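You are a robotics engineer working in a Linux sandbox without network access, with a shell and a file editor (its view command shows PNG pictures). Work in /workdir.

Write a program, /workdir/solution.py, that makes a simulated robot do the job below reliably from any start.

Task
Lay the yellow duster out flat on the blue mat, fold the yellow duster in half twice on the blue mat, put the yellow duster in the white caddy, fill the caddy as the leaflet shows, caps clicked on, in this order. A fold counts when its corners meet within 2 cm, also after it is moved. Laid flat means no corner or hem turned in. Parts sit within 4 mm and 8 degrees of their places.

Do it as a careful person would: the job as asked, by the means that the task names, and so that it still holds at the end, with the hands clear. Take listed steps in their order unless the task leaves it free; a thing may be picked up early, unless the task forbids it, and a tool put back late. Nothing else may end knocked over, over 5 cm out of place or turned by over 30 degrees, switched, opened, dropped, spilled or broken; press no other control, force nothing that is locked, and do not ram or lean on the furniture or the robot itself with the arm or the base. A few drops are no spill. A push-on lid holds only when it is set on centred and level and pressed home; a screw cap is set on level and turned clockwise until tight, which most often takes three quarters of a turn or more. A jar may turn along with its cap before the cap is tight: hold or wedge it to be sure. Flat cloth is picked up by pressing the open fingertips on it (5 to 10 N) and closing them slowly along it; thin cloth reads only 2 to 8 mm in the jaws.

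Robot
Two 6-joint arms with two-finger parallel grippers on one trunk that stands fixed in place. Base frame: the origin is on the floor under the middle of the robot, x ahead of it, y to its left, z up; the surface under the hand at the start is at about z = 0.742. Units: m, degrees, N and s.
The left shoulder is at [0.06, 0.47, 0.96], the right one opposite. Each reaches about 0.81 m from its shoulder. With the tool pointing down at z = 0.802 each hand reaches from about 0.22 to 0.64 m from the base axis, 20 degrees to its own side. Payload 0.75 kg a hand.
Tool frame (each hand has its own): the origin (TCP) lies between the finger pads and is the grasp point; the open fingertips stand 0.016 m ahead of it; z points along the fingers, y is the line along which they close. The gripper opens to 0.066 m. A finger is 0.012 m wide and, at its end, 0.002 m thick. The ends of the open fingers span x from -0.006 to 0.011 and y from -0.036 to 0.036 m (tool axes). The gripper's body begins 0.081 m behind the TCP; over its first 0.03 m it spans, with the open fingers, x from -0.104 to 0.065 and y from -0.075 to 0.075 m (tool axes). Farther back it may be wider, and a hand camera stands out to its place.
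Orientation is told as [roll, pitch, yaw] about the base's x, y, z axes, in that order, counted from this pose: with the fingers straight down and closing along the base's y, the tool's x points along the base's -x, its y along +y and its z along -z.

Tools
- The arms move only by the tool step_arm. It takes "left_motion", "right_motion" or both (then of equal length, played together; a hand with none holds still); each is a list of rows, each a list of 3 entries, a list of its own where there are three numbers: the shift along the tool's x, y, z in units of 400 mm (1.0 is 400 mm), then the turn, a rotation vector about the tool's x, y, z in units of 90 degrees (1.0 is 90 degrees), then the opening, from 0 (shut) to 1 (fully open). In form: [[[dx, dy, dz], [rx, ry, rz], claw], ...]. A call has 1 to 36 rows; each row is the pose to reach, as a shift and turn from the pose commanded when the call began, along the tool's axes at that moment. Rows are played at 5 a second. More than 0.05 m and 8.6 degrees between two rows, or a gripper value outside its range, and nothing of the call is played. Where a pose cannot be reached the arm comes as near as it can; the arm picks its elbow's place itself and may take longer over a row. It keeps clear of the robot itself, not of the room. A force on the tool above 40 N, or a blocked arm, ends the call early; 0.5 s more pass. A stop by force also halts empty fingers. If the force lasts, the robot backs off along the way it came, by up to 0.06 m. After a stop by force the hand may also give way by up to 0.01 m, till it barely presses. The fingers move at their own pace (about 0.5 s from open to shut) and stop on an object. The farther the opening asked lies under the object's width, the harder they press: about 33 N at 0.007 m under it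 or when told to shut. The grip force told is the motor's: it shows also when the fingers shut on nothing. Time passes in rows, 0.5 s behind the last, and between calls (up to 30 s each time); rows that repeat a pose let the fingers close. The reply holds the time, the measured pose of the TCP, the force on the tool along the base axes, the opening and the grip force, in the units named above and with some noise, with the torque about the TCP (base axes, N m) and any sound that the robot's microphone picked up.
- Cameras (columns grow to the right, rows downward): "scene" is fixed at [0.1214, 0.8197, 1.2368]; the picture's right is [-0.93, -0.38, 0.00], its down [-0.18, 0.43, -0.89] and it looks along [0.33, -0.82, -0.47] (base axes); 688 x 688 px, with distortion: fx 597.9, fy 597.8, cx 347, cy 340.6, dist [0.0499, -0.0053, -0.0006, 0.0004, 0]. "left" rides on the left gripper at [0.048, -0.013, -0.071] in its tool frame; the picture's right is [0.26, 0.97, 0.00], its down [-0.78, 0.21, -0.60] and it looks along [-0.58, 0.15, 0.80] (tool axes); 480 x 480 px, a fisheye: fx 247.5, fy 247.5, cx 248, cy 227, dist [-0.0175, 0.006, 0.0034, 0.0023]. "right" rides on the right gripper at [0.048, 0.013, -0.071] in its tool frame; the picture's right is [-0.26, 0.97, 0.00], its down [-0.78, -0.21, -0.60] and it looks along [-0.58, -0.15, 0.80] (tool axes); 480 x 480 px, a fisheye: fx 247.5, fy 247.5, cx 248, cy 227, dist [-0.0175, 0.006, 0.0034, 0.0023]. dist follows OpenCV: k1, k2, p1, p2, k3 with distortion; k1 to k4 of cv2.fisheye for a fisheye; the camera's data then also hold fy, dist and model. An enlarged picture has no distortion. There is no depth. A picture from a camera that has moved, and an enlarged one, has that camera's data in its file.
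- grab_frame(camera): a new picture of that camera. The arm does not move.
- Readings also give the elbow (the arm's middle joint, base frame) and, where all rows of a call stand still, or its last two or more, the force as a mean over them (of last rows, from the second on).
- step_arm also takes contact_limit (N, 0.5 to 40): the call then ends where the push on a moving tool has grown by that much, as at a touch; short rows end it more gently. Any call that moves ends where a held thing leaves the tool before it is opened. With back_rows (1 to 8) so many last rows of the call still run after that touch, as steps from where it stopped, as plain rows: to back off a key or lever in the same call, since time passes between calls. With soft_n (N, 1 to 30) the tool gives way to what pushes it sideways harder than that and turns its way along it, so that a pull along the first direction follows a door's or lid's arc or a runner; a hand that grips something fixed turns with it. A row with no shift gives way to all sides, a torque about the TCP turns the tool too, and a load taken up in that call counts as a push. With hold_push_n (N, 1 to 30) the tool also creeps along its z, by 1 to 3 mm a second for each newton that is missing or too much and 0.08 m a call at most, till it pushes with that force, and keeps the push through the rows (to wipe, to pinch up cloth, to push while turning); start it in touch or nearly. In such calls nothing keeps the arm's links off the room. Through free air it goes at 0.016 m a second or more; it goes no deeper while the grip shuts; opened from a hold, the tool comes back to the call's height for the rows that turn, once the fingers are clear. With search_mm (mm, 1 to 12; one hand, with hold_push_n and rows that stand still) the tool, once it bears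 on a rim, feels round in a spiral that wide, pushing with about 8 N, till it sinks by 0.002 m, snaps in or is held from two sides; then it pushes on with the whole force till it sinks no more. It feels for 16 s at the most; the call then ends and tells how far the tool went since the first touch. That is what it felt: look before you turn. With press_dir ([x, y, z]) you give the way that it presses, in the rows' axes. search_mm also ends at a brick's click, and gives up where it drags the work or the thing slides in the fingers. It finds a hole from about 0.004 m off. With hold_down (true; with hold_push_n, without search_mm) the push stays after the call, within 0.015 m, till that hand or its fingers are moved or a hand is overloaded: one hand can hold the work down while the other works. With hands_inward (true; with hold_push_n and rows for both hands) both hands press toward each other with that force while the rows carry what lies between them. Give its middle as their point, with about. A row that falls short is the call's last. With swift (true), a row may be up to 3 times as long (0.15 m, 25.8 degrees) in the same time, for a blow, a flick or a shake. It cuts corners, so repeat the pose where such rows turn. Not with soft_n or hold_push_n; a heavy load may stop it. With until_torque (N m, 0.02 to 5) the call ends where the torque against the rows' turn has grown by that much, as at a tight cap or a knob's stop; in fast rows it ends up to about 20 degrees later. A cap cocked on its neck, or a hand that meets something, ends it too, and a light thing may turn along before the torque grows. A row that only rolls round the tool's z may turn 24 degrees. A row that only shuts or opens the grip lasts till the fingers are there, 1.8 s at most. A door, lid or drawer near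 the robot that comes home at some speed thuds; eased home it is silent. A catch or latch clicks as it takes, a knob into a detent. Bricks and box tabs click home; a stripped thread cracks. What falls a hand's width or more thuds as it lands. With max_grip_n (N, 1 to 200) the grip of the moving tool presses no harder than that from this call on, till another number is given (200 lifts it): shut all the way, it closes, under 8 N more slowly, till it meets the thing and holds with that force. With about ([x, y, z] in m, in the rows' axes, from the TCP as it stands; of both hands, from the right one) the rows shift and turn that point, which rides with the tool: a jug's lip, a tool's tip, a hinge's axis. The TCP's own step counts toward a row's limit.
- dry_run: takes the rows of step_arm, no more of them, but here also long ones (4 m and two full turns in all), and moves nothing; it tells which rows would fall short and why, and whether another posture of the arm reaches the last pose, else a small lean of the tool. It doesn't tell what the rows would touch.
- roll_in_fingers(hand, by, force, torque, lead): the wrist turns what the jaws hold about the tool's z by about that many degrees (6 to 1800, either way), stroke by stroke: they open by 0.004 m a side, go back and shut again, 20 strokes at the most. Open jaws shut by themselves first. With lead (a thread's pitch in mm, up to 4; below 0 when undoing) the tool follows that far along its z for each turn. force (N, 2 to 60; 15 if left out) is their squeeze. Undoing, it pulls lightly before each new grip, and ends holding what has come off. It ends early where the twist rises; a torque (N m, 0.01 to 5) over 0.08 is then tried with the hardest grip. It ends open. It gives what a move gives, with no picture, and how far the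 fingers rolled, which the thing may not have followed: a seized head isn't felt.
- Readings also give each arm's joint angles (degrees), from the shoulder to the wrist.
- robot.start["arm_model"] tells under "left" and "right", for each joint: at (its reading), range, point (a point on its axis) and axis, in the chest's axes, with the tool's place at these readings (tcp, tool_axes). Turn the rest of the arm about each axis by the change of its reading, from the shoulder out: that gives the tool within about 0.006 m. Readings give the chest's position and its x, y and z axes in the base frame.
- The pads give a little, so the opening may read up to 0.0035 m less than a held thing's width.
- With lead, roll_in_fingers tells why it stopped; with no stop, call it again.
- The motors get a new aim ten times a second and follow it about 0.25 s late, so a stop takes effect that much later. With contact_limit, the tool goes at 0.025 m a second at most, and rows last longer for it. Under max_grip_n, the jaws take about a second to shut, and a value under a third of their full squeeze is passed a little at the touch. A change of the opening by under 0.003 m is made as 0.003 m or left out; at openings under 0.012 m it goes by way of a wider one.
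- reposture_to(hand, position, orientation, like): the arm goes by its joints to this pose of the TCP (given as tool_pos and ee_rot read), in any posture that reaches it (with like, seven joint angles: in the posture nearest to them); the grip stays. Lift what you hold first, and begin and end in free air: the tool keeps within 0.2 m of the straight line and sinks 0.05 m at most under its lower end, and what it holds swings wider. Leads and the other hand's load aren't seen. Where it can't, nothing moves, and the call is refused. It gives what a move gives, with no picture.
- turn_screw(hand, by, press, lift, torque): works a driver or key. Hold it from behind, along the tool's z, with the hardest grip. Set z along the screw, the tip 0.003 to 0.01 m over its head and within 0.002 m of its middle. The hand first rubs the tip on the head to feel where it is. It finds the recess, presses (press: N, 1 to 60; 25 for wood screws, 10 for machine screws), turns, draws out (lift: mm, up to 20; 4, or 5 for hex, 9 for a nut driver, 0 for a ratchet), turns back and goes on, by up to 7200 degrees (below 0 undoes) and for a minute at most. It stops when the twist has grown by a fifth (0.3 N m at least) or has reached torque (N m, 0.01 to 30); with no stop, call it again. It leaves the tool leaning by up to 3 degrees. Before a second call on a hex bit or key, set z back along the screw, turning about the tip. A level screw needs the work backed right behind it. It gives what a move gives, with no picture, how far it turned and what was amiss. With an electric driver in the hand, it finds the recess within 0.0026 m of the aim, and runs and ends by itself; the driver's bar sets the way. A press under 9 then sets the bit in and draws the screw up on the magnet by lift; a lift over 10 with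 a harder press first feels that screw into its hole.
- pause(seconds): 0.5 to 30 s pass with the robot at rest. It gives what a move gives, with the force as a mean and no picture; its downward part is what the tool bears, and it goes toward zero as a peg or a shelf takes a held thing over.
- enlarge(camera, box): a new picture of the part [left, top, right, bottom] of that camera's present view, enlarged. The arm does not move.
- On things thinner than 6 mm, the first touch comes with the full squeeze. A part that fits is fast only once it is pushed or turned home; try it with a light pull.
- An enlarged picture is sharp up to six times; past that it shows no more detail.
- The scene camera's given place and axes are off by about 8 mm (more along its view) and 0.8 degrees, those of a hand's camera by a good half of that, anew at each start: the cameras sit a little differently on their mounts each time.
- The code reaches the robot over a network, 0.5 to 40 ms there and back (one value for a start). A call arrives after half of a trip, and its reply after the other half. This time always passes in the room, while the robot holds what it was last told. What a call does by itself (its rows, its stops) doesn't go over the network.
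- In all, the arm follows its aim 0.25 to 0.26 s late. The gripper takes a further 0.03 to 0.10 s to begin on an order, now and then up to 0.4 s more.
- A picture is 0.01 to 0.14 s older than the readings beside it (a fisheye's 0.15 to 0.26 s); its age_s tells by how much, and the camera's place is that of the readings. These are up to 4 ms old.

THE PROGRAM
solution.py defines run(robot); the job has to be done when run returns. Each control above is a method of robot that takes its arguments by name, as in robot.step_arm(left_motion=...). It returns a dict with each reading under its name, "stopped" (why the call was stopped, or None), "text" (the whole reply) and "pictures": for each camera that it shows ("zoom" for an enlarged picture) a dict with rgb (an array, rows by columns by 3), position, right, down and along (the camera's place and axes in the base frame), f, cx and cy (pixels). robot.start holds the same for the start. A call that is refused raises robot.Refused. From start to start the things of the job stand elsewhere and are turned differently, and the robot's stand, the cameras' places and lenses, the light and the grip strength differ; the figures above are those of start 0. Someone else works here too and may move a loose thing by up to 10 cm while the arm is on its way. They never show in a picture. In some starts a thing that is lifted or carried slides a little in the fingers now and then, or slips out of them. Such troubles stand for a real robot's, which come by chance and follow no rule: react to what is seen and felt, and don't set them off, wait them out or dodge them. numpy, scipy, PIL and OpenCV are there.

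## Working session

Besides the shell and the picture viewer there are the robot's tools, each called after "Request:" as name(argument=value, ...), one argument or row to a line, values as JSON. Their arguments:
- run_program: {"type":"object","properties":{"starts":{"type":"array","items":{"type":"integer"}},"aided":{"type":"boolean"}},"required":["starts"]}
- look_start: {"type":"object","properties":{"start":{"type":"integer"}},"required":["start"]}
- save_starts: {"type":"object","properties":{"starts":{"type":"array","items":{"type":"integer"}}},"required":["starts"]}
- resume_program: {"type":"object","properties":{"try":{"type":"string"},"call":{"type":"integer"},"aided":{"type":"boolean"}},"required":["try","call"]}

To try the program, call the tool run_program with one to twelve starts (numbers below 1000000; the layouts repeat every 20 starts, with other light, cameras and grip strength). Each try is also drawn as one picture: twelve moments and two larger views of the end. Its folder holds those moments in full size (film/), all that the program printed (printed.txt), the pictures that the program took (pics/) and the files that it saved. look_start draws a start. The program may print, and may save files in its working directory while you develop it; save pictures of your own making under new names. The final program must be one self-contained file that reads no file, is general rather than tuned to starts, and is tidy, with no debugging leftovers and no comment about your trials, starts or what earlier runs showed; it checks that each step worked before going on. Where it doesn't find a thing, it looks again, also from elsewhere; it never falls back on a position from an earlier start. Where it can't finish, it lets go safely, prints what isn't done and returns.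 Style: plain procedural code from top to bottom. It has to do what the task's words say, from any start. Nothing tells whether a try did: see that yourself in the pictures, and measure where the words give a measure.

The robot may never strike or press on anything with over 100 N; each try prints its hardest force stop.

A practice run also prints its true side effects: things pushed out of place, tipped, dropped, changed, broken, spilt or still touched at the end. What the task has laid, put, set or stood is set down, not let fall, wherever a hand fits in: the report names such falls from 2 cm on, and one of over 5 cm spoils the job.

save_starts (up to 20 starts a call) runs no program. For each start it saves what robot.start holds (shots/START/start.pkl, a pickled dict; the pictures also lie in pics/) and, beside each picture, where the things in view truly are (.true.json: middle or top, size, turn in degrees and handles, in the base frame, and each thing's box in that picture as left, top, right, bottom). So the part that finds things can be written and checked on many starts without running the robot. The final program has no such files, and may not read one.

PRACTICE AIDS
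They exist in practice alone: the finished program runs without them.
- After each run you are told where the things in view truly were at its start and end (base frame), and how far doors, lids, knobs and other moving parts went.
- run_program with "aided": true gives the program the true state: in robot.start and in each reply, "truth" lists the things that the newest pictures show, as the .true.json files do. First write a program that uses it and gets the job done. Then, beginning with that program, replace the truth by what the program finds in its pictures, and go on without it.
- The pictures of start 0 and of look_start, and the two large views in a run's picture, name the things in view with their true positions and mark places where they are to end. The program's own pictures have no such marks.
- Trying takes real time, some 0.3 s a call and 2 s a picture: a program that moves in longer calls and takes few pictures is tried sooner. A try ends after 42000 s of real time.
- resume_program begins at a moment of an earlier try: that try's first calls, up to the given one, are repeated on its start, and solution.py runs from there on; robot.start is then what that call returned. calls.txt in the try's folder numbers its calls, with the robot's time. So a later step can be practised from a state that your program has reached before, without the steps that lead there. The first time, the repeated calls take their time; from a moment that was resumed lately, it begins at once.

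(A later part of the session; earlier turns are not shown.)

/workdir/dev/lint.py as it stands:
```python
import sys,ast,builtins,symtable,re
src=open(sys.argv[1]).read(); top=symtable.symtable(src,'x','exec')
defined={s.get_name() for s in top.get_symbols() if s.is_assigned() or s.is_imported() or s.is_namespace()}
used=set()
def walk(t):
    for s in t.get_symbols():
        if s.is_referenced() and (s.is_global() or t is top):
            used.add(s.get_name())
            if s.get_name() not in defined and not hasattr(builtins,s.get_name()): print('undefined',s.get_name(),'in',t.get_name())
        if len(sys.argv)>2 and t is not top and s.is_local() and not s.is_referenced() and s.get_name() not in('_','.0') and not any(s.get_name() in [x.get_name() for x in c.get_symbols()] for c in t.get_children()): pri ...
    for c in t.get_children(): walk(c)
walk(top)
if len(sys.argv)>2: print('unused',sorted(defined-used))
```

```bash
cd /workdir && ls && wc -l src/*.py solution.py && cat dev/e18.py && python3 dev/lint.py solution.py
```

```text
build.py
dev
mont.py
peeks.py
pics
runs
shots
snaps.py
solution.py
src
start0
v
    31 src/a_head.py
   162 src/b_kin.py
   203 src/c_motion.py
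   143 src/d_camera.py
   149 src/e_calib.py
   101 src/f_clear.py
   218 src/g_clothsee.py
   283 src/h_clothdo.py
   186 src/i_unfold.py
   377 src/j_fold.py
   278 src/k_partsee.py
   481 src/l_partdo.py
    33 src/m_main.py
  2810 solution.py
  5455 total
job = run
def round_variant(r): return dict(c_off=[0.001, 0.0025][(start_no() // 20 + r) % 2], peek=1)
def stow_duster(cloth):
    toward = unit([1, -0.35])
    while S["reply"]["t"] < 720:
        cloth, done = fold_twice(lay_flat(cloth, toward))
        if done:
            cloth, done = into_tray(cloth)
        toward = direction(135 if cloth["share"] < 0.4 else 180)
        dbg('VERDICT', done)
    raise GiveUp("time")
def body(robot):
    global PATIENCE
    PATIENCE = 900
    job(robot)
```

```bash
cd /workdir && cat src/a_head.py src/h_clothdo.py
```

```text
"""Lay out and fold the duster, put it in the caddy, then stand the cleaning kit in the caddy's wells.

Lengths are in metres and angles in degrees unless a name says otherwise. All poses are true poses in
the base frame: the motion layer makes up for joint offsets, sag and friction.
"""
import cv2
import numpy as np
from scipy import ndimage, signal
from scipy.optimize import least_squares
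from scipy.spatial.transform import Rotation

HANDS = ("left", "right")
SIDE = {"left": 1, "right": -1}
OTHER = {"left": "right", "right": "left"}
UP = np.array([0.0, 0.0, 1.0])

MAT_Z = 0.742
TABLE_Z = 0.740
MAT_HALF = np.array([0.2193, 0.2143])

JAW = 0.066
TIP = np.array([0.0025, 0.0, 0.016])     # middle of the fingertips, tool frame
HEEL = 0.008                             # how far their edge runs toward the hand's camera

S = {}                                   # everything that is learnt while the program runs


class GiveUp(Exception):
    """A step cannot be finished."""




# ---------------------------------------------------------------- handling the duster

V = {}  #DBG
CLOTH_GRIP = 18
LAYER = 0.0013
STROKING = 0.01                          # how far the fingers are open for a stroke


def tips_at(xy, z, R, opening):
    return tcp_for(at_height(xy, z), R), R, opening


def yaw_of(R):
    """The heading of a tool, apart from its lean."""
    axis = np.cross(R[:, 2], -UP)
    upright = rotvec(unit(axis) * np.arccos(np.clip(-R[2, 2], -1, 1))) @ R
    return angle_of(-upright[:, 0])


def pinch_options(hand, xy, ridge, opening, strict=1.0, wish=None, slides=()):
    """Poses for a pinch at xy whose ridge runs about along a heading, as (cost, pose), the cheapest first.

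    The fingers catch best when they lean. They can also make the given slides from there."""
    options, room = [], obstacles()
    toward, ground = bearing(hand, xy), ground_at(xy)
    shifts = [np.zeros(3)] + [at_height(slide, 0) for slide in slides]
    for off in np.r_[-90:270:15, -7.5, 7.5, 172.5, 187.5]:
        heading = toward + wrap(ridge + off - toward)
        least = least_tilt(hand, [at_height(xy, ground + z) + shift for z in (0.01, 0.06) for shift in shifts], heading, 50, 0.006)
        for tilt in [] if least is None else sorted({max(least, tilt) for tilt in (0, 12, 18, 24, 27, 30, 36, 42)}):
            p, R, _ = goal = tips_at(xy, ground + 0.0055 * np.sin(np.radians(tilt)) - 0.001, facing(heading, tilt), opening)
            clear = min(gap(fine_balls(p + shift, R, opening), room) for shift in shifts + [0.04 * UP])
            if clear > 0.002 and all(reachable(hand, p + shift, R) for shift in shifts):
                cost = strict * (wrap(off, 180) / 25) ** 2 + ((tilt - 18) / (40 if tilt > 18 else 14)) ** 2 + 2 * max(0, 1 - clear / 0.025) ** 2
                options.append((cost + (wrap(heading - (toward if wish is None else wish)) / 90) ** 2, goal))
    return sorted(options, key=lambda option: option[0])


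def corner_options(hand, at, inward, inset, opening, strict=1.0, wish=None, slides=()):
    """The fingers straddle the corner and fold it along its bisector, from which it springs flat again."""
    return pinch_options(hand, at + inset * inward, angle_of(inward), opening, strict, wish, slides)


def pair_poses(options):
    """The cheapest choice of an option for each hand that keeps the arms apart, as (cost, poses), or None."""
    if len(options) < 2:
        return next(((cost, {hand: goal}) for hand in options for cost, goal in options[hand]), None)
    balls = {hand: [arm_balls(hand, *goal) for _, goal in options[hand][:60]] for hand in HANDS}
    pairs = sorted((options["left"][i][0] + options["right"][j][0], i, j)
                   for i in range(len(balls["left"])) for j in range(len(balls["right"])))
    for cost, i, j in pairs:
        if gap(balls["left"][i], balls["right"][j]) > 0.016:
            return cost, {"left": options["left"][i][1], "right": options["right"][j][1]}
    return None


def slid(goal, by):
    return goal[0] + at_height(by, 0), goal[1], goal[2]


def shifted(hands, shifts):
    return {hand: slid(S["aim"][hand], shifts[hand]) for hand in hands}


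def press_down(goals, force):
    """From just above, bring the fingertips to bear. Tells whether that went without a stop."""
    settle(list(goals), 0.002, 1)
    return not move({hand: pressed(hand, goal, force) for hand, goal in goals.items()}, step=0.008)


def nip(goals):
    """Draw the pressing fingertips together."""
    for _ in range(3):
        set_jaws({hand: 0.0 for hand in goals}, hold=1, max_grip_n=CLOTH_GRIP)
        if all(width(hand) < 0.0008 or S["reply"][hand + "_grip_force"] > 0.7 * CLOTH_GRIP for hand in goals):
            break
    dbg('nip', *[(h[0], round(np.degrees(np.arccos(-g[1][2, 2]))), round(yaw_of(g[1])), width(h), S['reply'][h + '_grip_force'], (miss(h) * 1000).round().tolist()) for h, g in goals.items()])  #DBG


def approach(goals):
    """Take hands to just above their poses, and an idle hand out of the way."""
    ways = {hand: [raised(goal, 0.05), raised(goal, 0.02), raised(goal, 0.011)] for hand, goal in goals.items()}
    if all(norm(S["aim"][hand][0] - way[0][0]) < 0.07 and hand not in S["adrift"] for hand, way in ways.items()):
        move(ways)
    else:
        travel({hand: ways.get(hand, rest_pose(hand)) for hand in HANDS})


def take_up(goals):
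    """With the fingertips pressed on it, pinch the duster and lift it a little. Tells whether every hand has cloth; if not, all let go."""
    nip(goals)
    missed = {hand: (*goal[:2], goal[2] + 0.008) for hand, goal in goals.items() if not has_cloth(hand)}
    if missed:
        move({hand: (goal[0] + 0.02 * UP,) for hand, goal in missed.items()}, step=0.02)
        set_jaws({hand: goal[2] for hand, goal in missed.items()})
        move({hand: raised(goal, 0.011) for hand, goal in missed.items()}, step=0.02)
        press_down(missed, 10)
        nip(missed)
    if all(has_cloth(hand) for hand in goals):
        move({hand: (at_height(S["aim"][hand][0], goal[0][2] + 0.025), goal[1]) for hand, goal in goals.items()}, step=0.02)
    if all(has_cloth(hand) for hand in goals):
        return True
    dbg('MISSED')  #DBG
    let_go(goals)
    return False


def pinch(goals, gives=None):
    """Press the fingertips down, slide them by what the pinch takes up of the cloth, and take the duster up."""
    approach(goals)
    if press_down(goals, 6) and gives:
        move(shifted(goals, gives), step=0.006)
    return take_up(goals)


def unpinch(goals, slides=None):
    """Press the held cloth down and spread the fingers on it, so that the ridge between them lies flat again."""
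    shut = {hand: (*goal[:2], 0.0) for hand, goal in goals.items()}
    move({hand: raised(goal, 0.011) for hand, goal in shut.items()}, step=0.01)
    press_down(shut, 4)
    set_jaws({hand: goal[2] for hand, goal in goals.items()}, rows=4, hold=1)
    if slides:
        move(shifted(goals, slides), step=0.006)
    move({hand: (S["aim"][hand][0] + 0.045 * UP,) for hand in goals}, step=0.02)


def at_most(vector, length):
    return vector * min(1.0, length / (norm(vector) + 1e-9))


def stroke(goals, slides):
    """From just above, slide the uppermost layer of the duster with the fingertips. Friction in the joints may lift them off on the way."""
    if not press_down(goals, 3.5):
        return
    left, touch = dict(slides), {hand: pose(hand)[0][2] for hand in goals}
    for most in (0.006, 0.012, 0.015, 0.015, 0.015):
        before = {hand: pose(hand)[0] for hand in goals if norm(left[hand]) > 0.0018}
        if not before or move({hand: raised(slid(S["aim"][hand], at_most(left[hand], most)), min(0.0, touch[hand] + 0.001 - p[2]))
                               for hand, p in before.items()}, step=0.006):
            break
        for hand, p in before.items():
            left[hand] = left[hand] - (pose(hand)[0] - p)[:2] * (pose(hand)[0][2] < touch[hand] + 0.003)
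    dbg('stroked', *[(h[0], (slides[h] * 1000).round().tolist(), (left[h] * 1000).round().tolist(), round((touch[h] - goals[h][0][2]) * 1000), round((pose(h)[0][2] - touch[h]) * 1000)) for h in goals])  #DBG


def lifted_off(goals, height):
    """The poses at a height straight over where the hands have got to."""
    return {hand: (at_height(pose(hand)[0], goal[0][2] + height), *goal[1:]) for hand, goal in goals.items()}


def has_cloth(hand):
    return 0.0008 < width(hand) < 0.02


def let_go(hands, opening=0.045):
    """Open the fingers and lift them off."""
    set_jaws({h: opening for h in hands})
    move({h: (S["aim"][h][0] - 0.02 * S["aim"][h][1][:, 2] + 0.04 * UP,) for h in hands}, step=0.03)


def holding(hand, xy, height, yaw, lean=10, swing=0.0):
    """A pose with the shut fingertips at xy, so high over the mat, leaning as nearly so far as the reach allows.

    It leans away from the shoulder, or with swing that much more toward the tool's own heading."""
    toward = bearing(hand, xy) + swing * wrap(yaw - bearing(hand, xy), 180)
    steepest = None
    for tilt in sorted(np.arange(0, 66, 2.5), key=lambda tilt: abs(tilt - lean)):
        goal = tips_at(xy, MAT_Z + height, facing(toward, tilt, np.clip(wrap(yaw - toward), -150, 150)), 0.0)
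        body = hand_balls(goal[0], goal[1], 0.045)
        if steepest is None or (body[:, 2] - body[:, 3])[body[:, 3] > 0.02].min() > MAT_Z + 0.006:
            if reachable(hand, goal[0], goal[1], 0.008):
                return goal
            steepest = goal if steepest is None or goal[1][2, 2] > steepest[1][2, 2] else steepest
    if swing > 0:
        return holding(hand, xy, height, yaw, lean, swing - 0.25)
    if norm(xy - S["shoulder"][hand][:2]) < 0.5:
        steepest = tips_at(xy, MAT_Z + height, facing(toward, 0, np.clip(wrap(yaw - toward), -150, 150)), 0.0)
    p = pulled_in(hand, steepest[0], steepest[1], 0)
    if norm(p - steepest[0]) > 0.004: dbg('short', hand, np.round(xy, 3), round(height, 3), norm(p - steepest[0]).round(3))  #DBG
    return p, steepest[1], 0.0


def carry(ways, step=0.04, **options):
    """Take the fingertips through waypoints (xy, height, yaw), leaning the hands apart as far as needed."""
    for lean, swing in ((10, 0), (20, 0), (30, 0), (30, 1), (35, 1), (40, 1), (40, 0.5), (45, 1)):
        poses = {hand: [holding(hand, *point, lean, swing) for point in way] for hand, way in ways.items()}
        if way_gap(poses) > 0.015:
            break
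    if lean > 10: dbg('lean', lean, swing, way_gap(poses).round(3))  #DBG
    return move(poses, step=step, **options)


def grip_of(hand):
    """Where the fingertips are meant to be, and the tool's heading."""
    p, R, _ = S["aim"][hand]
    return (p + R @ TIP)[:2], yaw_of(R)


def line_ways(marks):
    """Waypoints for two hands that hold a line.

    A mark is the line's middle, height, heading (right to left) and length."""
    (left, left_yaw), (right, right_yaw) = grip_of("left"), grip_of("right")
    first = angle_of(left - right)
    return {hand: [(np.asarray(middle) + SIDE[hand] * span / 2 * direction(heading), height, yaw + wrap(heading - first))
                   for middle, height, heading, span in marks] for hand, yaw in zip(HANDS, (left_yaw, right_yaw))}


def hang_up(middle, height, heading, slack=0.0, **options):
    """Lift the held line, turn it and take it to a place."""
    left, right = grip_of("left")[0], grip_of("right")[0]
    start, first = (left + right) / 2, angle_of(left - right)
    return carry(line_ways([(start + t * (middle - start), h * height, first + t * wrap(heading - first), norm(left - right) - slack)
                            for t, h in ((0, 0.4), (0.15, 0.75), (0.4, 1), (0.7, 1), (1, 1))]), **options)


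def held_span():
    return norm(grip_of("left")[0] - grip_of("right")[0])


def work_centre():
    """Where the middle of the flat duster is to lie: on the mat, in reach of both hands, and away from the parts."""
    slack = MAT_HALF - SIDE_LENGTH / 2 - 0.02
    return S["mat"][:2] + np.clip([0.45 - S["mat"][0], -0.015 - 0.4 * max(0.0, S["mat"][:2].sum() - 0.6)], -slack, slack)


def drag_out(hand):
    """Let the duster hang from one hand, then draw it down along the mat's diagonal."""
    side, centre = SIDE[hand], work_centre()
    start = np.array([max(centre[0] - 0.15, S["mat"][0] - 0.18), centre[1] - side * 0.14])
    for reach in np.arange(0.16, 0.0, -0.02):
        end = centre + [0.15, side * reach]
        if room_gap(holding(hand, end, 0.02, bearing(hand, end))) > 0.04:
            break
    here, yaw = grip_of(hand)
    other = {OTHER[hand]: [rest_pose(OTHER[hand])] * 3}
    move({hand: [holding(hand, here, h, yaw + t * wrap(bearing(hand, here) - yaw), 35 * t) for h, t in ((0.15, 0.2), (0.3, 0.6), (0.5, 1))], **other})
    if has_cloth(hand):
        move({hand: holding(hand, start, 0.44, bearing(hand, start), 35)}, hold=2)
        points = [(start + t * (end - start), h) for t, h in ((0.4, 0.24), (0.85, 0.05), (1, 0.022))]
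        carry({hand: [(xy, h, bearing(hand, xy)) for xy, h in points]})
    held = has_cloth(hand)
    let_go([hand])
    return held


def stretch(most):
    """Draw the hands apart till the duster is taut between them. Returns their distance then."""
    def apart(by, **options):
        return move({h: (S["aim"][h][0] + [0, SIDE[h] * by / 2, 0],) for h in HANDS}, **options)

    apart(0.016, step=0.004)
    if most > held_span() and apart(most - held_span(), step=0.005, contact_limit=5):
        dbg('taut', round(held_span(), 3))  #DBG
        for hand in HANDS:
            find_track(hand)
        return held_span() - 0.006
    return held_span()


def lay_down(start, end, height, heading, span, hold=0):
    """Draw the hanging duster down from start to end, with the held line clear of what stands about."""
    room = obstacles()
    for slack, aside in [(slack, aside) for slack in np.arange(0, max(0.001, span - 0.29), 0.02) for aside in (0, 0.012, -0.012, 0.024, -0.024)]:
        ways = line_ways([(start + t * (end - start + [0, aside]), max(0.022, h * height), heading, span - min(1, 1.3 * t) * slack)
                          for t, h in ((0.05, 0.88), (0.45, 0.46), (0.86, 0.11), (1, 0))])
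        if span < 0.3 or min(gap(fine_balls(*holding(hand, *point)[:2], 0.045), room) for hand in HANDS for point in ways[hand][1:]) > 0.012:
            break
    carry(ways, step=0.035, hold=hold)
    dbg('laid', round(slack + abs(aside), 3), *[(width(h), (miss(h) * 1000).round().tolist()) for h in HANDS])  #DBG


def still_held():
    """Tells whether both hands still have the duster. If only one has, that one lays it down."""
    holders = [hand for hand in HANDS if has_cloth(hand)]
    if len(holders) < 2:
        dbg('LOST', holders)  #DBG
        let_go([hand for hand in HANDS if hand not in holders])
    if len(holders) == 1:
        drag_out(holders[0])
    return len(holders) == 2
```

```bash
cd /workdir && cat src/j_fold.py src/m_main.py
```

```text
# ---------------------------------------------------------------- folding the duster and putting it away

LAYING = ((0.06, 1.04), (0.36, 0.82), (0.6, 0.5), (0.82, 0.24), (1, 0))      # share of the way, and of the hanging length that is still aloft


def tipped(R, toward, by):
    """Tool axes swung so that the fingers point more toward a direction of the plan."""
    return rotvec(np.radians(by) * np.cross(at_height(toward, 0), UP)) @ R


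def pointing(hand, xy, height, R, toward, wish):
    """A pose with the shut fingertips at xy, swung toward a direction as nearly by the wished angle, and sideways as little, as reach and room allow."""
    room, side = obstacles(), direction(angle_of(toward) + 90)
    swings = [(by, aside) for by in np.arange(-50, 51, 2.5) for aside in np.arange(-40, 41, 2.5)]
    for by, aside in sorted(swings, key=lambda swing: (swing[0] - wish) ** 2 + 2 * swing[1] ** 2):
        goal = tips_at(xy, MAT_Z + height, tipped(tipped(R, side, aside), toward, by), 0.0)
        if reachable(hand, *goal[:2], 0.004):
            body = fine_balls(*goal[:2], 0.012)
            if gap(body, room) > 0.005 and (body[:, 2] - body[:, 3])[body[:, 3] > 0].min() > MAT_Z + 0.004:
                return goal
    dbg('unreached', hand, np.round(xy, 3), height)  #DBG
    return holding(hand, xy, height, yaw_of(R))


def far_hand():
    """The hand that takes the far side of the strip for the second fold."""
    return "right" if S["mat"][1] < 0.035 else "left"


def fold_over(start, end, heading, slack, length):
    """Lift the held line, so that the cloth falls in half, and lay it down along a way: gently at first, lest a hem turn under."""
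    (left, _), (right, _) = grip_of("left"), grip_of("right")
    middle, back, half = (left + right) / 2, unit(start - end), (norm(left - right) - slack) / 2 * direction(heading)
    axes = {h: turn_z(wrap(heading - angle_of(left - right))) @ S["aim"][h][1] for h in HANDS}
    marks = [(middle, 0.1)] + [(xy, length + 0.022) for xy in (middle, (middle + start) / 2, start)]
    marks += [(start + t * (end - start), max(0.02, share * length)) for t, share in LAYING]
    inner = min(HANDS, key=lambda h: SIDE[h] * half[0])
    for _ in range(4):
        ways = {h: [pointing(h, xy + SIDE[h] * half, height, axes[h], back, 5) for xy, height in marks] for h in HANDS}
        if way_gap(ways) > 0.012:
            break
        axes[inner] = tipped(axes[inner], -SIDE[inner] * half, 4)
    move({h: way[:4] for h, way in ways.items()}, step=0.03, hold=2)
    peek('left', 'hang', 0.14)  #DBG
    if not still_held():
        return False
    move({h: way[4:] for h, way in ways.items()}, step=0.025, hold=1)
    peek('left', 'down', 0.14)  #DBG
    let_go(HANDS)
    return True


def first_fold(cloth):
    """Lift the duster by the middles of its sides and lay it down away from the robot, the lower half a little longer."""
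    near, far = by_nearness(cloth["corners"])
    middles = {h: far[h] + (near[h] - far[h]) * 9 / 16 for h in HANDS}
    across = unit(middles["left"] - middles["right"])
    middles = {h: edge_at(cloth, middles[h], -SIDE[h] * across) for h in HANDS}
    found = pair_poses({h: pinch_options(h, middles[h] - SIDE[h] * 0.013 * across, angle_of(across), 0.044, 20, -SIDE[h] * 90) for h in HANDS})
    snap(cloth, found and found[1], 'flat')  #DBG
    if not found or not pinch(found[1]):
        return False
    end = np.array([max(S["mat"][0] - MAT_HALF[0] + 0.025, 0.305) + 0.155, S["mat"][1] + np.clip(SIDE[far_hand()] * 0.06 - S["mat"][1], -0.03, 0.04)])
    return fold_over(end - [0.22, 0], end, 90, -0.002, 0.157)


def loose_corner(cloth, side):
    """The near corner, on a side, of the rectangle round the folded duster, and the two outward directions there."""
    near, far = by_nearness(cloth["box"])
    return near[side], np.array([unit(near[side] - far[side]), unit(near[side] - near[OTHER[side]])])


def extent(cloth, within):
    """The duster's depth and width, so far from its left and near sides."""
    corner, sides = loose_corner(cloth, "left")
    inside = (corner - cloth["outline"]) @ sides.T
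    return np.ptp(inside[inside[:, 1] < within, 0]), np.ptp(inside[inside[:, 0] < within, 1])


def read_corner(hand, corner, sides, layers):
    """Look at the loose corners from close by.

    Returns that of the uppermost layer or None, the corner of the angle that holds them all, and those that stand out under it."""
    for near in (corner, corner - 0.025 * sides[0]):
        view = look(hand, box_round(near - 0.016 * sides.sum(0), 0.055))
        at = at_height(near, ground_at(near - 0.03 * sides.sum(0)) + layers * LAYER + 0.002)
        top = top_corner(view, at, sides)
        DEV['log'][-1]['view'].update(tag='ply%d' % layers, at=at, sides=sides, top=top, lower=[])  #DBG
        if top is not None:
            outer, rim = outer_corners(view, at - layers * LAYER / 2 * UP, sides)
            lower = [point for point in outer if norm(point - top) > 0.007]
            DEV['log'][-1]['view'].update(lower=lower + [rim])  #DBG
            dbg('read', hand[0], (top * 1000).round().tolist(), 'rim', ((rim - top) * 1000).round().tolist(), [((p - top) * 1000).round().tolist() for p in lower])  #DBG
            return top, rim, sorted(lower, key=lambda point: -point @ sides[0])
    return None, None, []


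def go_over_corners(corners):
    """Take hands over loose corners, from where they see them and can stroke them. Returns their poses, or None."""
    inward = {hand: -unit(sides.sum(0)) for hand, (_, sides) in corners.items()}
    found = pair_poses({h: corner_options(h, corners[h][0], inward[h], 0.026, STROKING, 3, angle_of(inward[h]), [0.03 * inward[h]]) for h in corners})
    hovers = found and {hand: raised((*goal[:2], JAW), 0.06) for hand, goal in found[1].items()}
    if hovers:
        travel({hand: hovers.get(hand, rest_pose(hand)) for hand in HANDS}, hold=1)
    return hovers


def stroke_from(hovers, spots, slides, layers):
    """Go down from where the hands hover, stroke the duster from spots on by so much, and go back."""
    goals = {}
    for hand, spot in spots.items():
        p, R, _ = hovers[hand]
        goals[hand] = tips_at(spot, (p + R @ TIP)[2] - 0.06 + layers * LAYER, R, STROKING)
    move({hand: [raised(goal, 0.04), raised(goal, 0.012)] for hand, goal in goals.items()}, step=0.025)
    stroke(goals, slides)
    move({hand: [goal, hovers[hand]] for hand, goal in lifted_off(goals, 0.03).items()}, step=0.025, hold=1)


def even_out(cloth):
    """Stroke the corners of the strip's upper layer onto those of the lower one. Returns the middle between them, or None."""
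    corners = {hand: loose_corner(cloth, hand) for hand in HANDS}
    hovers, below, open_hands = go_over_corners(corners), {}, list(HANDS)
    for attempt in range(6 if hovers else 0):
        spots, slides = {}, {}
        for hand in list(open_hands):
            corner, sides = corners[hand]
            top, _, lower = read_corner(hand, corner, sides, 2)
            if attempt == 0 and lower:
                below[hand] = lower[0]
            if top is not None and hand in below:
                slide = below[hand] + [0, -0.0065 + 0.0015 * SIDE[hand]] - top
                if norm(slide) < 0.0045 + 0.0007 * attempt:
                    open_hands.remove(hand)
                else:
                    spots[hand], slides[hand] = top - (0.016, 0.016, 0.026)[attempt % 3] * sides.sum(0), at_most(slide, 0.04)
        tcloth('even%d' % attempt)  #DBG
        if not open_hands:
            return (below["left"] + below["right"]) / 2
        if len(below) < 2 or attempt == 5:
            break
        if spots:
            stroke_from(hovers, spots, slides, 2)
    return None


def hem_at(view, near, inward, z):
    """Where the duster begins, at a height, on the line through a point."""
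    line = near + np.arange(-0.03, 0.03, 0.0005)[:, None] * inward
    seen = sample(cloth_mask(view).astype(np.float32), project(view, np.c_[line, np.full(len(line), z)])[None])[0]
    return line[np.argmax(seen > 0.5)]


def margin_at(hand, near, inward):
    """Look at the hem about a point. Returns where the duster begins, and how far its lower layer lies bare there."""
    view = look(hand, box_round(near + 0.01 * inward, 0.045))
    hem = hem_at(view, near, inward, MAT_Z + 0.001)
    edges = edges_at(view, at_height(hem + 0.005 * inward, MAT_Z + 0.004), -inward)
    DEV['log'][-1]['view'].update(tag='hem', at=at_height(hem, MAT_Z), sides=np.array([-inward, direction(angle_of(inward) + 90)]), top=edges[0][0] if edges else None, lower=[hem])  #DBG
    return hem, max(0.0, (edges[0][0] - hem) @ inward) if edges else 0.0


def press_on_margin(hand, goal, inward, wish):
    """Bring the heels of the leaning fingertips to bear so far inside the hem, by sight. Returns the pose that did it."""
    for attempt in range(3):
        press_down({hand: goal}, 7)
        p, R = pose(hand)
        heels = [p + R @ [HEEL, side * (goal[2] / 2 - 0.004), TIP[2]] for side in (-1, 1)]
        view = look(hand, box_round(heels[0] / 2 + heels[1] / 2, 0.035))
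        lack = wish - np.mean([(heel[:2] - hem_at(view, heel[:2], inward, heel[2])) @ inward for heel in heels])
        DEV['log'][-1]['view'].update(tag='heel', heels=heels, hems=[hem_at(view, heel[:2], inward, heel[2]) for heel in heels])  #DBG
        dbg('heel', round((wish - lack) * 1000, 1), 'wish', round(wish * 1000, 1), 'z', round((heels[0][2] - MAT_Z) * 1000, 1))  #DBG
        if abs(lack) < 0.0016 or attempt == 2:
            break
        goal = slid(goal, at_most(lack * inward, 0.006))
        move({hand: [lifted_off({hand: goal}, 0.012)[hand], raised(goal, 0.025), raised(goal, 0.011)]}, step=0.015)
    move(shifted([hand], {hand: -0.002 * inward}))
    return goal


def second_fold(cloth, hem):
    """Lift the strip by its middle and lay it down toward the caddy.

    At the open side a margin of the lower hem is laid bare: the fingertips pinch that, and the pads take the upper hem with it."""
    far, outer, inner = by_nearness(cloth["corners"])[1], far_hand(), OTHER[far_hand()]
    inward = -loose_corner(cloth, "left")[1][0]
    hem, crease = edge_at(cloth, hem, inward), edge_at(cloth, (far["left"] + far["right"]) / 2 + [0, V['c_off']], -inward)

    def poses():
        leaning = [option for option in pinch_options(inner, hem + 0.0075 * inward, angle_of(inward), 0.044, 20, angle_of(inward))
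                   if -option[1][1][2, 2] < np.cos(np.radians(26))]
        found = pair_poses({inner: leaning, outer: pinch_options(outer, crease - 0.006 * inward, angle_of(inward), 0.044, 20, angle_of(inward))})
        return found and found[1]

    goals = poses()
    snap(cloth, goals, 'strip')  #DBG
    if not goals:
        return False
    travel({inner: raised(goals[inner], 0.05), outer: raised(slid(goals[outer], [0.01, SIDE[outer] * 0.17]), 0.13)}, hold=1)
    for attempt in range(4):
        hem, bare = margin_at(inner, hem, inward)
        dbg('hem', hem.round(4), crease.round(4), 'bare', round(bare * 1000))  #DBG
        goals, lack = poses() or goals, 0.008 - bare
        if abs(lack) < 0.0021 or attempt == 3:
            break
        pushing = {inner: raised(slid(goals[inner], (bare + 0.0095) * inward), 2 * LAYER)}
        approach(pushing)
        stroke(pushing, {inner: (lack + 0.0025 * np.sign(lack)) * inward})
        move({inner: [lifted_off(pushing, 0.02)[inner], raised(goals[inner], 0.05)]}, step=0.025, hold=1)
    move({outer: [raised(slid(goals[outer], [0.01, SIDE[outer] * 0.06]), 0.06), raised(goals[outer], 0.05)]})
    approach(goals)
    goals[inner] = press_on_margin(inner, goals[inner], inward, np.clip(bare / 2, 0.003, 0.005))
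    press_down({outer: goals[outer]}, 7)
    if not take_up(goals):
        return False
    peek(inner, 'lifted', 0.059)  #DBG
    x = (grip_of("left")[0] + grip_of("right")[0])[0] / 2
    end = np.array([x, max(S["mat"][1] - MAT_HALF[1] + 0.035, -0.1) if outer == "right" else 0.0])
    reach = np.sqrt(0.72 ** 2 - (grip_of("right")[0][0] - S["shoulder"]["right"][0]) ** 2) + S["shoulder"]["right"][1]
    return fold_over(np.array([x, min(end[1] + 0.23, reach)]), end, 90 + SIDE[inner] * 90, -0.003, 0.137)


def pat_down(hover, hand, tip, outward, layers):
    """Come down aslant on the tip of a corner, so that it lies flat if it stood up, and go back."""
    goal = tips_at(tip - 0.005 * outward, ground_at(tip) + layers * LAYER + 0.001, hover[1], STROKING)
    move({hand: [raised(slid(goal, -0.024 * outward), 0.04), raised(slid(goal, -0.02 * outward), 0.018), raised(slid(goal, -0.002 * outward), 0.005)]}, step=0.02)
    move({hand: pressed(hand, goal, 4)}, step=0.008, hold=1)
    move({hand: [lifted_off({hand: goal}, 0.03)[hand], hover]}, step=0.025, hold=1)


def square_up(cloth):
    """Pat the uppermost of the four corners down, and stroke it toward the others if it lies off them. Tells whether they then meet."""
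    corner, sides = loose_corner(cloth, "left")
    hovers, patted = go_over_corners({"left": (corner, sides)}), False
    for attempt in range(7 if hovers else 0):
        top, rim, _ = read_corner("left", corner, sides, 4)
        tcloth('sq%d' % attempt)  #DBG
        if top is None or norm(rim - top) > 0.035:
            return False
        slide = rim - [0.004, 0.001] @ sides - top
        if attempt and norm(slide) > 0.007 + 0.0005 * attempt:
            stroke_from(hovers, {"left": top - 0.016 * sides.sum(0)}, {"left": slide}, 4)
            patted = False
        elif patted:
            return True
        else:
            pat_down(hovers["left"], "left", top, unit(sides.sum(0)), 4)
            patted = True
    return False


def sweep_axes(hand, points, inward):
    """The most upright tool axes, closing along inward, that reach all the points; or None."""
    for skew in (0, 7.5, 15, 22.5):
        heading = bearing(hand, points[0]) + wrap(angle_of(inward) + 90 - bearing(hand, points[0]), 180)
        heading += skew * np.sign(wrap(bearing(hand, points[0]) - heading))
        tilt = least_tilt(hand, points, heading, 45, 0.006, 7.5) or least_tilt(hand, points, heading, 45, 0.006)
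        if tilt is not None:
            return facing(heading, tilt)
    return None


def sweep_up(hand, edge, inward, R, depth):
    """Pin all four layers with one fingertip, and with the other sweep their edge up against it. Tells whether cloth is held."""
    pin, thick = edge + depth * inward, 4 * LAYER
    along = R[:2, 1] * np.sign(R[:2, 1] @ inward)

    def bearing_pose(opening):
        roll = np.degrees(np.arcsin(thick / max(opening, 3.5 * thick)))
        height = ground_at(edge) + 0.0055 * np.sqrt(1 - R[2, 2] ** 2) - 0.001 + min(thick, opening / 3.5) / 2
        return tips_at(pin - along * max(opening, 0.006) / 2, height, tipped(R, along, roll), opening)

    first = bearing_pose(depth + 0.008)
    approach({hand: first})
    if not press_down({hand: first}, 8):
        return False
    follow({hand: [pressed(hand, bearing_pose(opening), 8) for opening in np.linspace(first[2], 0.006, 7)[1:]]}, max_grip_n=CLOTH_GRIP)
    set_jaws({hand: 0.0}, hold=1, max_grip_n=CLOTH_GRIP)
    move({hand: tips_at(pin + 0.004 * inward, MAT_Z + 0.03, R, 0.0)}, step=0.015, hold=1)
    peek(hand, 'swept')  #DBG
    return has_cloth(hand)


def put_away(cloth, depth, thinnest):
    """Take the folded duster up by its right side and draw it over the caddy's wall into the tray. Too thin a grip holds one layer only."""
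    near, far = by_nearness(cloth["box"])
    centre, inward = cloth["box"].mean(0), unit(near["left"] - near["right"])
    edge = edge_at(cloth, centre, inward)
    pin, R = edge + depth * inward, sweep_axes("right", [at_height(edge + 0.01 * inward, MAT_Z + z) for z in (0.01, 0.05)], inward)
    snap(cloth, [edge], 'packet')  #DBG
    if R is None or not sweep_up("right", edge, inward, R, depth) or width("right") < thinnest:
        let_go(["right"])
        return False
    back = direction(S["caddy"][2] + 90)
    R, last = turn_z(wrap(angle_of(back) - angle_of(inward))) @ R, S["caddy"][:2] + ((pin - centre) @ inward - 0.004) * back
    marks = [(pin - 0.04 * inward, 0.05), (last + 0.17 * back, 0.07), (last + 0.07 * back, 0.07), (last + 0.012 * back, 0.045), (last, 0.02)]
    way = [pointing("right", xy, height, R, back, 0) for xy, height in marks if (pin - xy) @ back > 0.03]
    move({"right": way}, step=0.02)
    peek('right', 'in', 0.14)  #DBG
    held = has_cloth("right")
    let_go(["right"], 0.03)
    return held


def packet_meets(cloth):
    """Look at the loose corners in the tray from outside them. Tells whether they still meet."""
    corner, sides = loose_corner(cloth, "left")
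    for heading in (-45, -30, -15, 0):
        goal = tips_at(corner - 0.012 * sides.sum(0), FLOOR_Z + 0.085, facing(heading), JAW)
        if reachable("right", *goal[:2]):
            break
    travel({"right": goal, "left": rest_pose("left")}, hold=1)
    top, rim, _ = read_corner("right", corner, sides, 4)
    return top is not None and norm(rim - top) < 0.014


def measures(cloth, least, most, within=1.0):
    """Tells whether the duster's depth and width lie between two pairs of values. A layer that is off, seen or not, changes them."""
    dbg('SIZE', [round(x * 1000) for x in extent(cloth, within)], round(cloth['share'], 3))  #DBG
    return np.all(np.less(least, extent(cloth, within)) & np.less(extent(cloth, within), most))


def is_packet(cloth, deepest):
    return cloth["share"] < 0.3 and measures(cloth, (0.154, 0.154), (deepest, 0.173), 0.06)


def fold_twice(cloth):
    """Fold the flat duster in half, and in half again. Returns what is then seen of it, and whether its corners meet."""
    mark('FLAT', cloth)  #DBG
    folded, cloth = first_fold(cloth), find_cloth(work_centre())
    mark('FOLD1', cloth)  #DBG
    if not folded or not measures(cloth, (0.169, 0.3), (0.205, 0.34)):
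        return cloth, False
    hem, cloth = even_out(cloth), find_cloth(work_centre())
    mark('ALIGNED', cloth)  #DBG
    for _ in range(2):
        if hem is None or not measures(cloth, (0.156, 0.3), (0.169, 0.335)):
            return cloth, False
        folded, cloth = second_fold(cloth, hem), find_cloth(work_centre())
        mark('FOLD2', cloth)  #DBG
        if folded:
            break
    if not folded or not is_packet(cloth, 0.176):
        return cloth, False
    square, cloth = square_up(cloth), find_cloth(cloth["centre"])
    mark('EVEN2', cloth)  #DBG
    return cloth, square and is_packet(cloth, 0.1725)


def into_tray(cloth):
    """Put the folded duster in the caddy. Returns what is then seen of it, and whether it lies in the tray with its corners together."""
    find_caddy()
    for depth, thinnest in ((0.018, 0.003), (0.03, 0.0), (0.024, 0.0)):
        carried = put_away(cloth, depth, thinnest)
        cloth = find_cloth(S["caddy"][:2] if carried else cloth["centre"], 0.2)
        mark('TRAY' if carried else 'NOPUT', cloth)  #DBG
        if not is_packet(cloth, 0.1695 if carried else 0.176):
            break
        reach = np.abs((cloth["outline"] - S["caddy"][:2]) @ turn_z(S["caddy"][2])[:2, :2]).max()
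        dbg('reach', round(reach * 1000))  #DBG
        if reach < TRAY_HALF + 0.004:
            return cloth, packet_meets(cloth)
        if not on_mat(cloth["corners"]):
            break
    return cloth, False


def stow_duster(cloth):
    """Lay the duster out, fold it and put it in the caddy. Where a check fails, open it out again and begin anew."""
    toward, done = unit([1, -0.35]), False
    while not done:
        cloth, done = fold_twice(lay_flat(cloth, toward))
        if done:
            cloth, done = into_tray(cloth)
        toward = direction(135 if cloth["share"] < 0.4 else 180)
        dbg('VERDICT', done)  #DBG


# ---------------------------------------------------------------- the job


def withdraw():
    """Set down what a hand may still hold, and take both hands clear."""
    for hand in HANDS:
        if S["aim"][hand][2] == 0 and width(hand) > 0.0008:
            move({hand: (at_height(pose(hand)[0], MAT_Z + 0.015),)}, step=0.01, contact_limit=10)
            let_go([hand], JAW)
    travel({hand: rest_pose(hand) for hand in HANDS})


def run(robot):
    begin(robot)
    try:
        views = calibrate()
        heap = describe_cloth(views) or find_cloth(S["mat"][:2])
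        find_caddy()
        search_parts(list(SHAPES))
        clear_mat(views, heap["centre"])
        stow_duster(find_cloth(heap["centre"]))
        S["duster stowed"] = True
        checkpoint('duster')  #DBG
        find_caddy()
        fill_caddy()
        print("The folded duster and the kit are in the caddy.")
    except (GiveUp, robot.Refused) as trouble:
        left = ["duster"] * ("duster stowed" not in S) + [name for name in SHAPES if name not in S["stowed"]]
        print("Stopped: %s. Not in place: %s." % (trouble, ", ".join(left)))
    withdraw()
    mark('END')  #DBG
```

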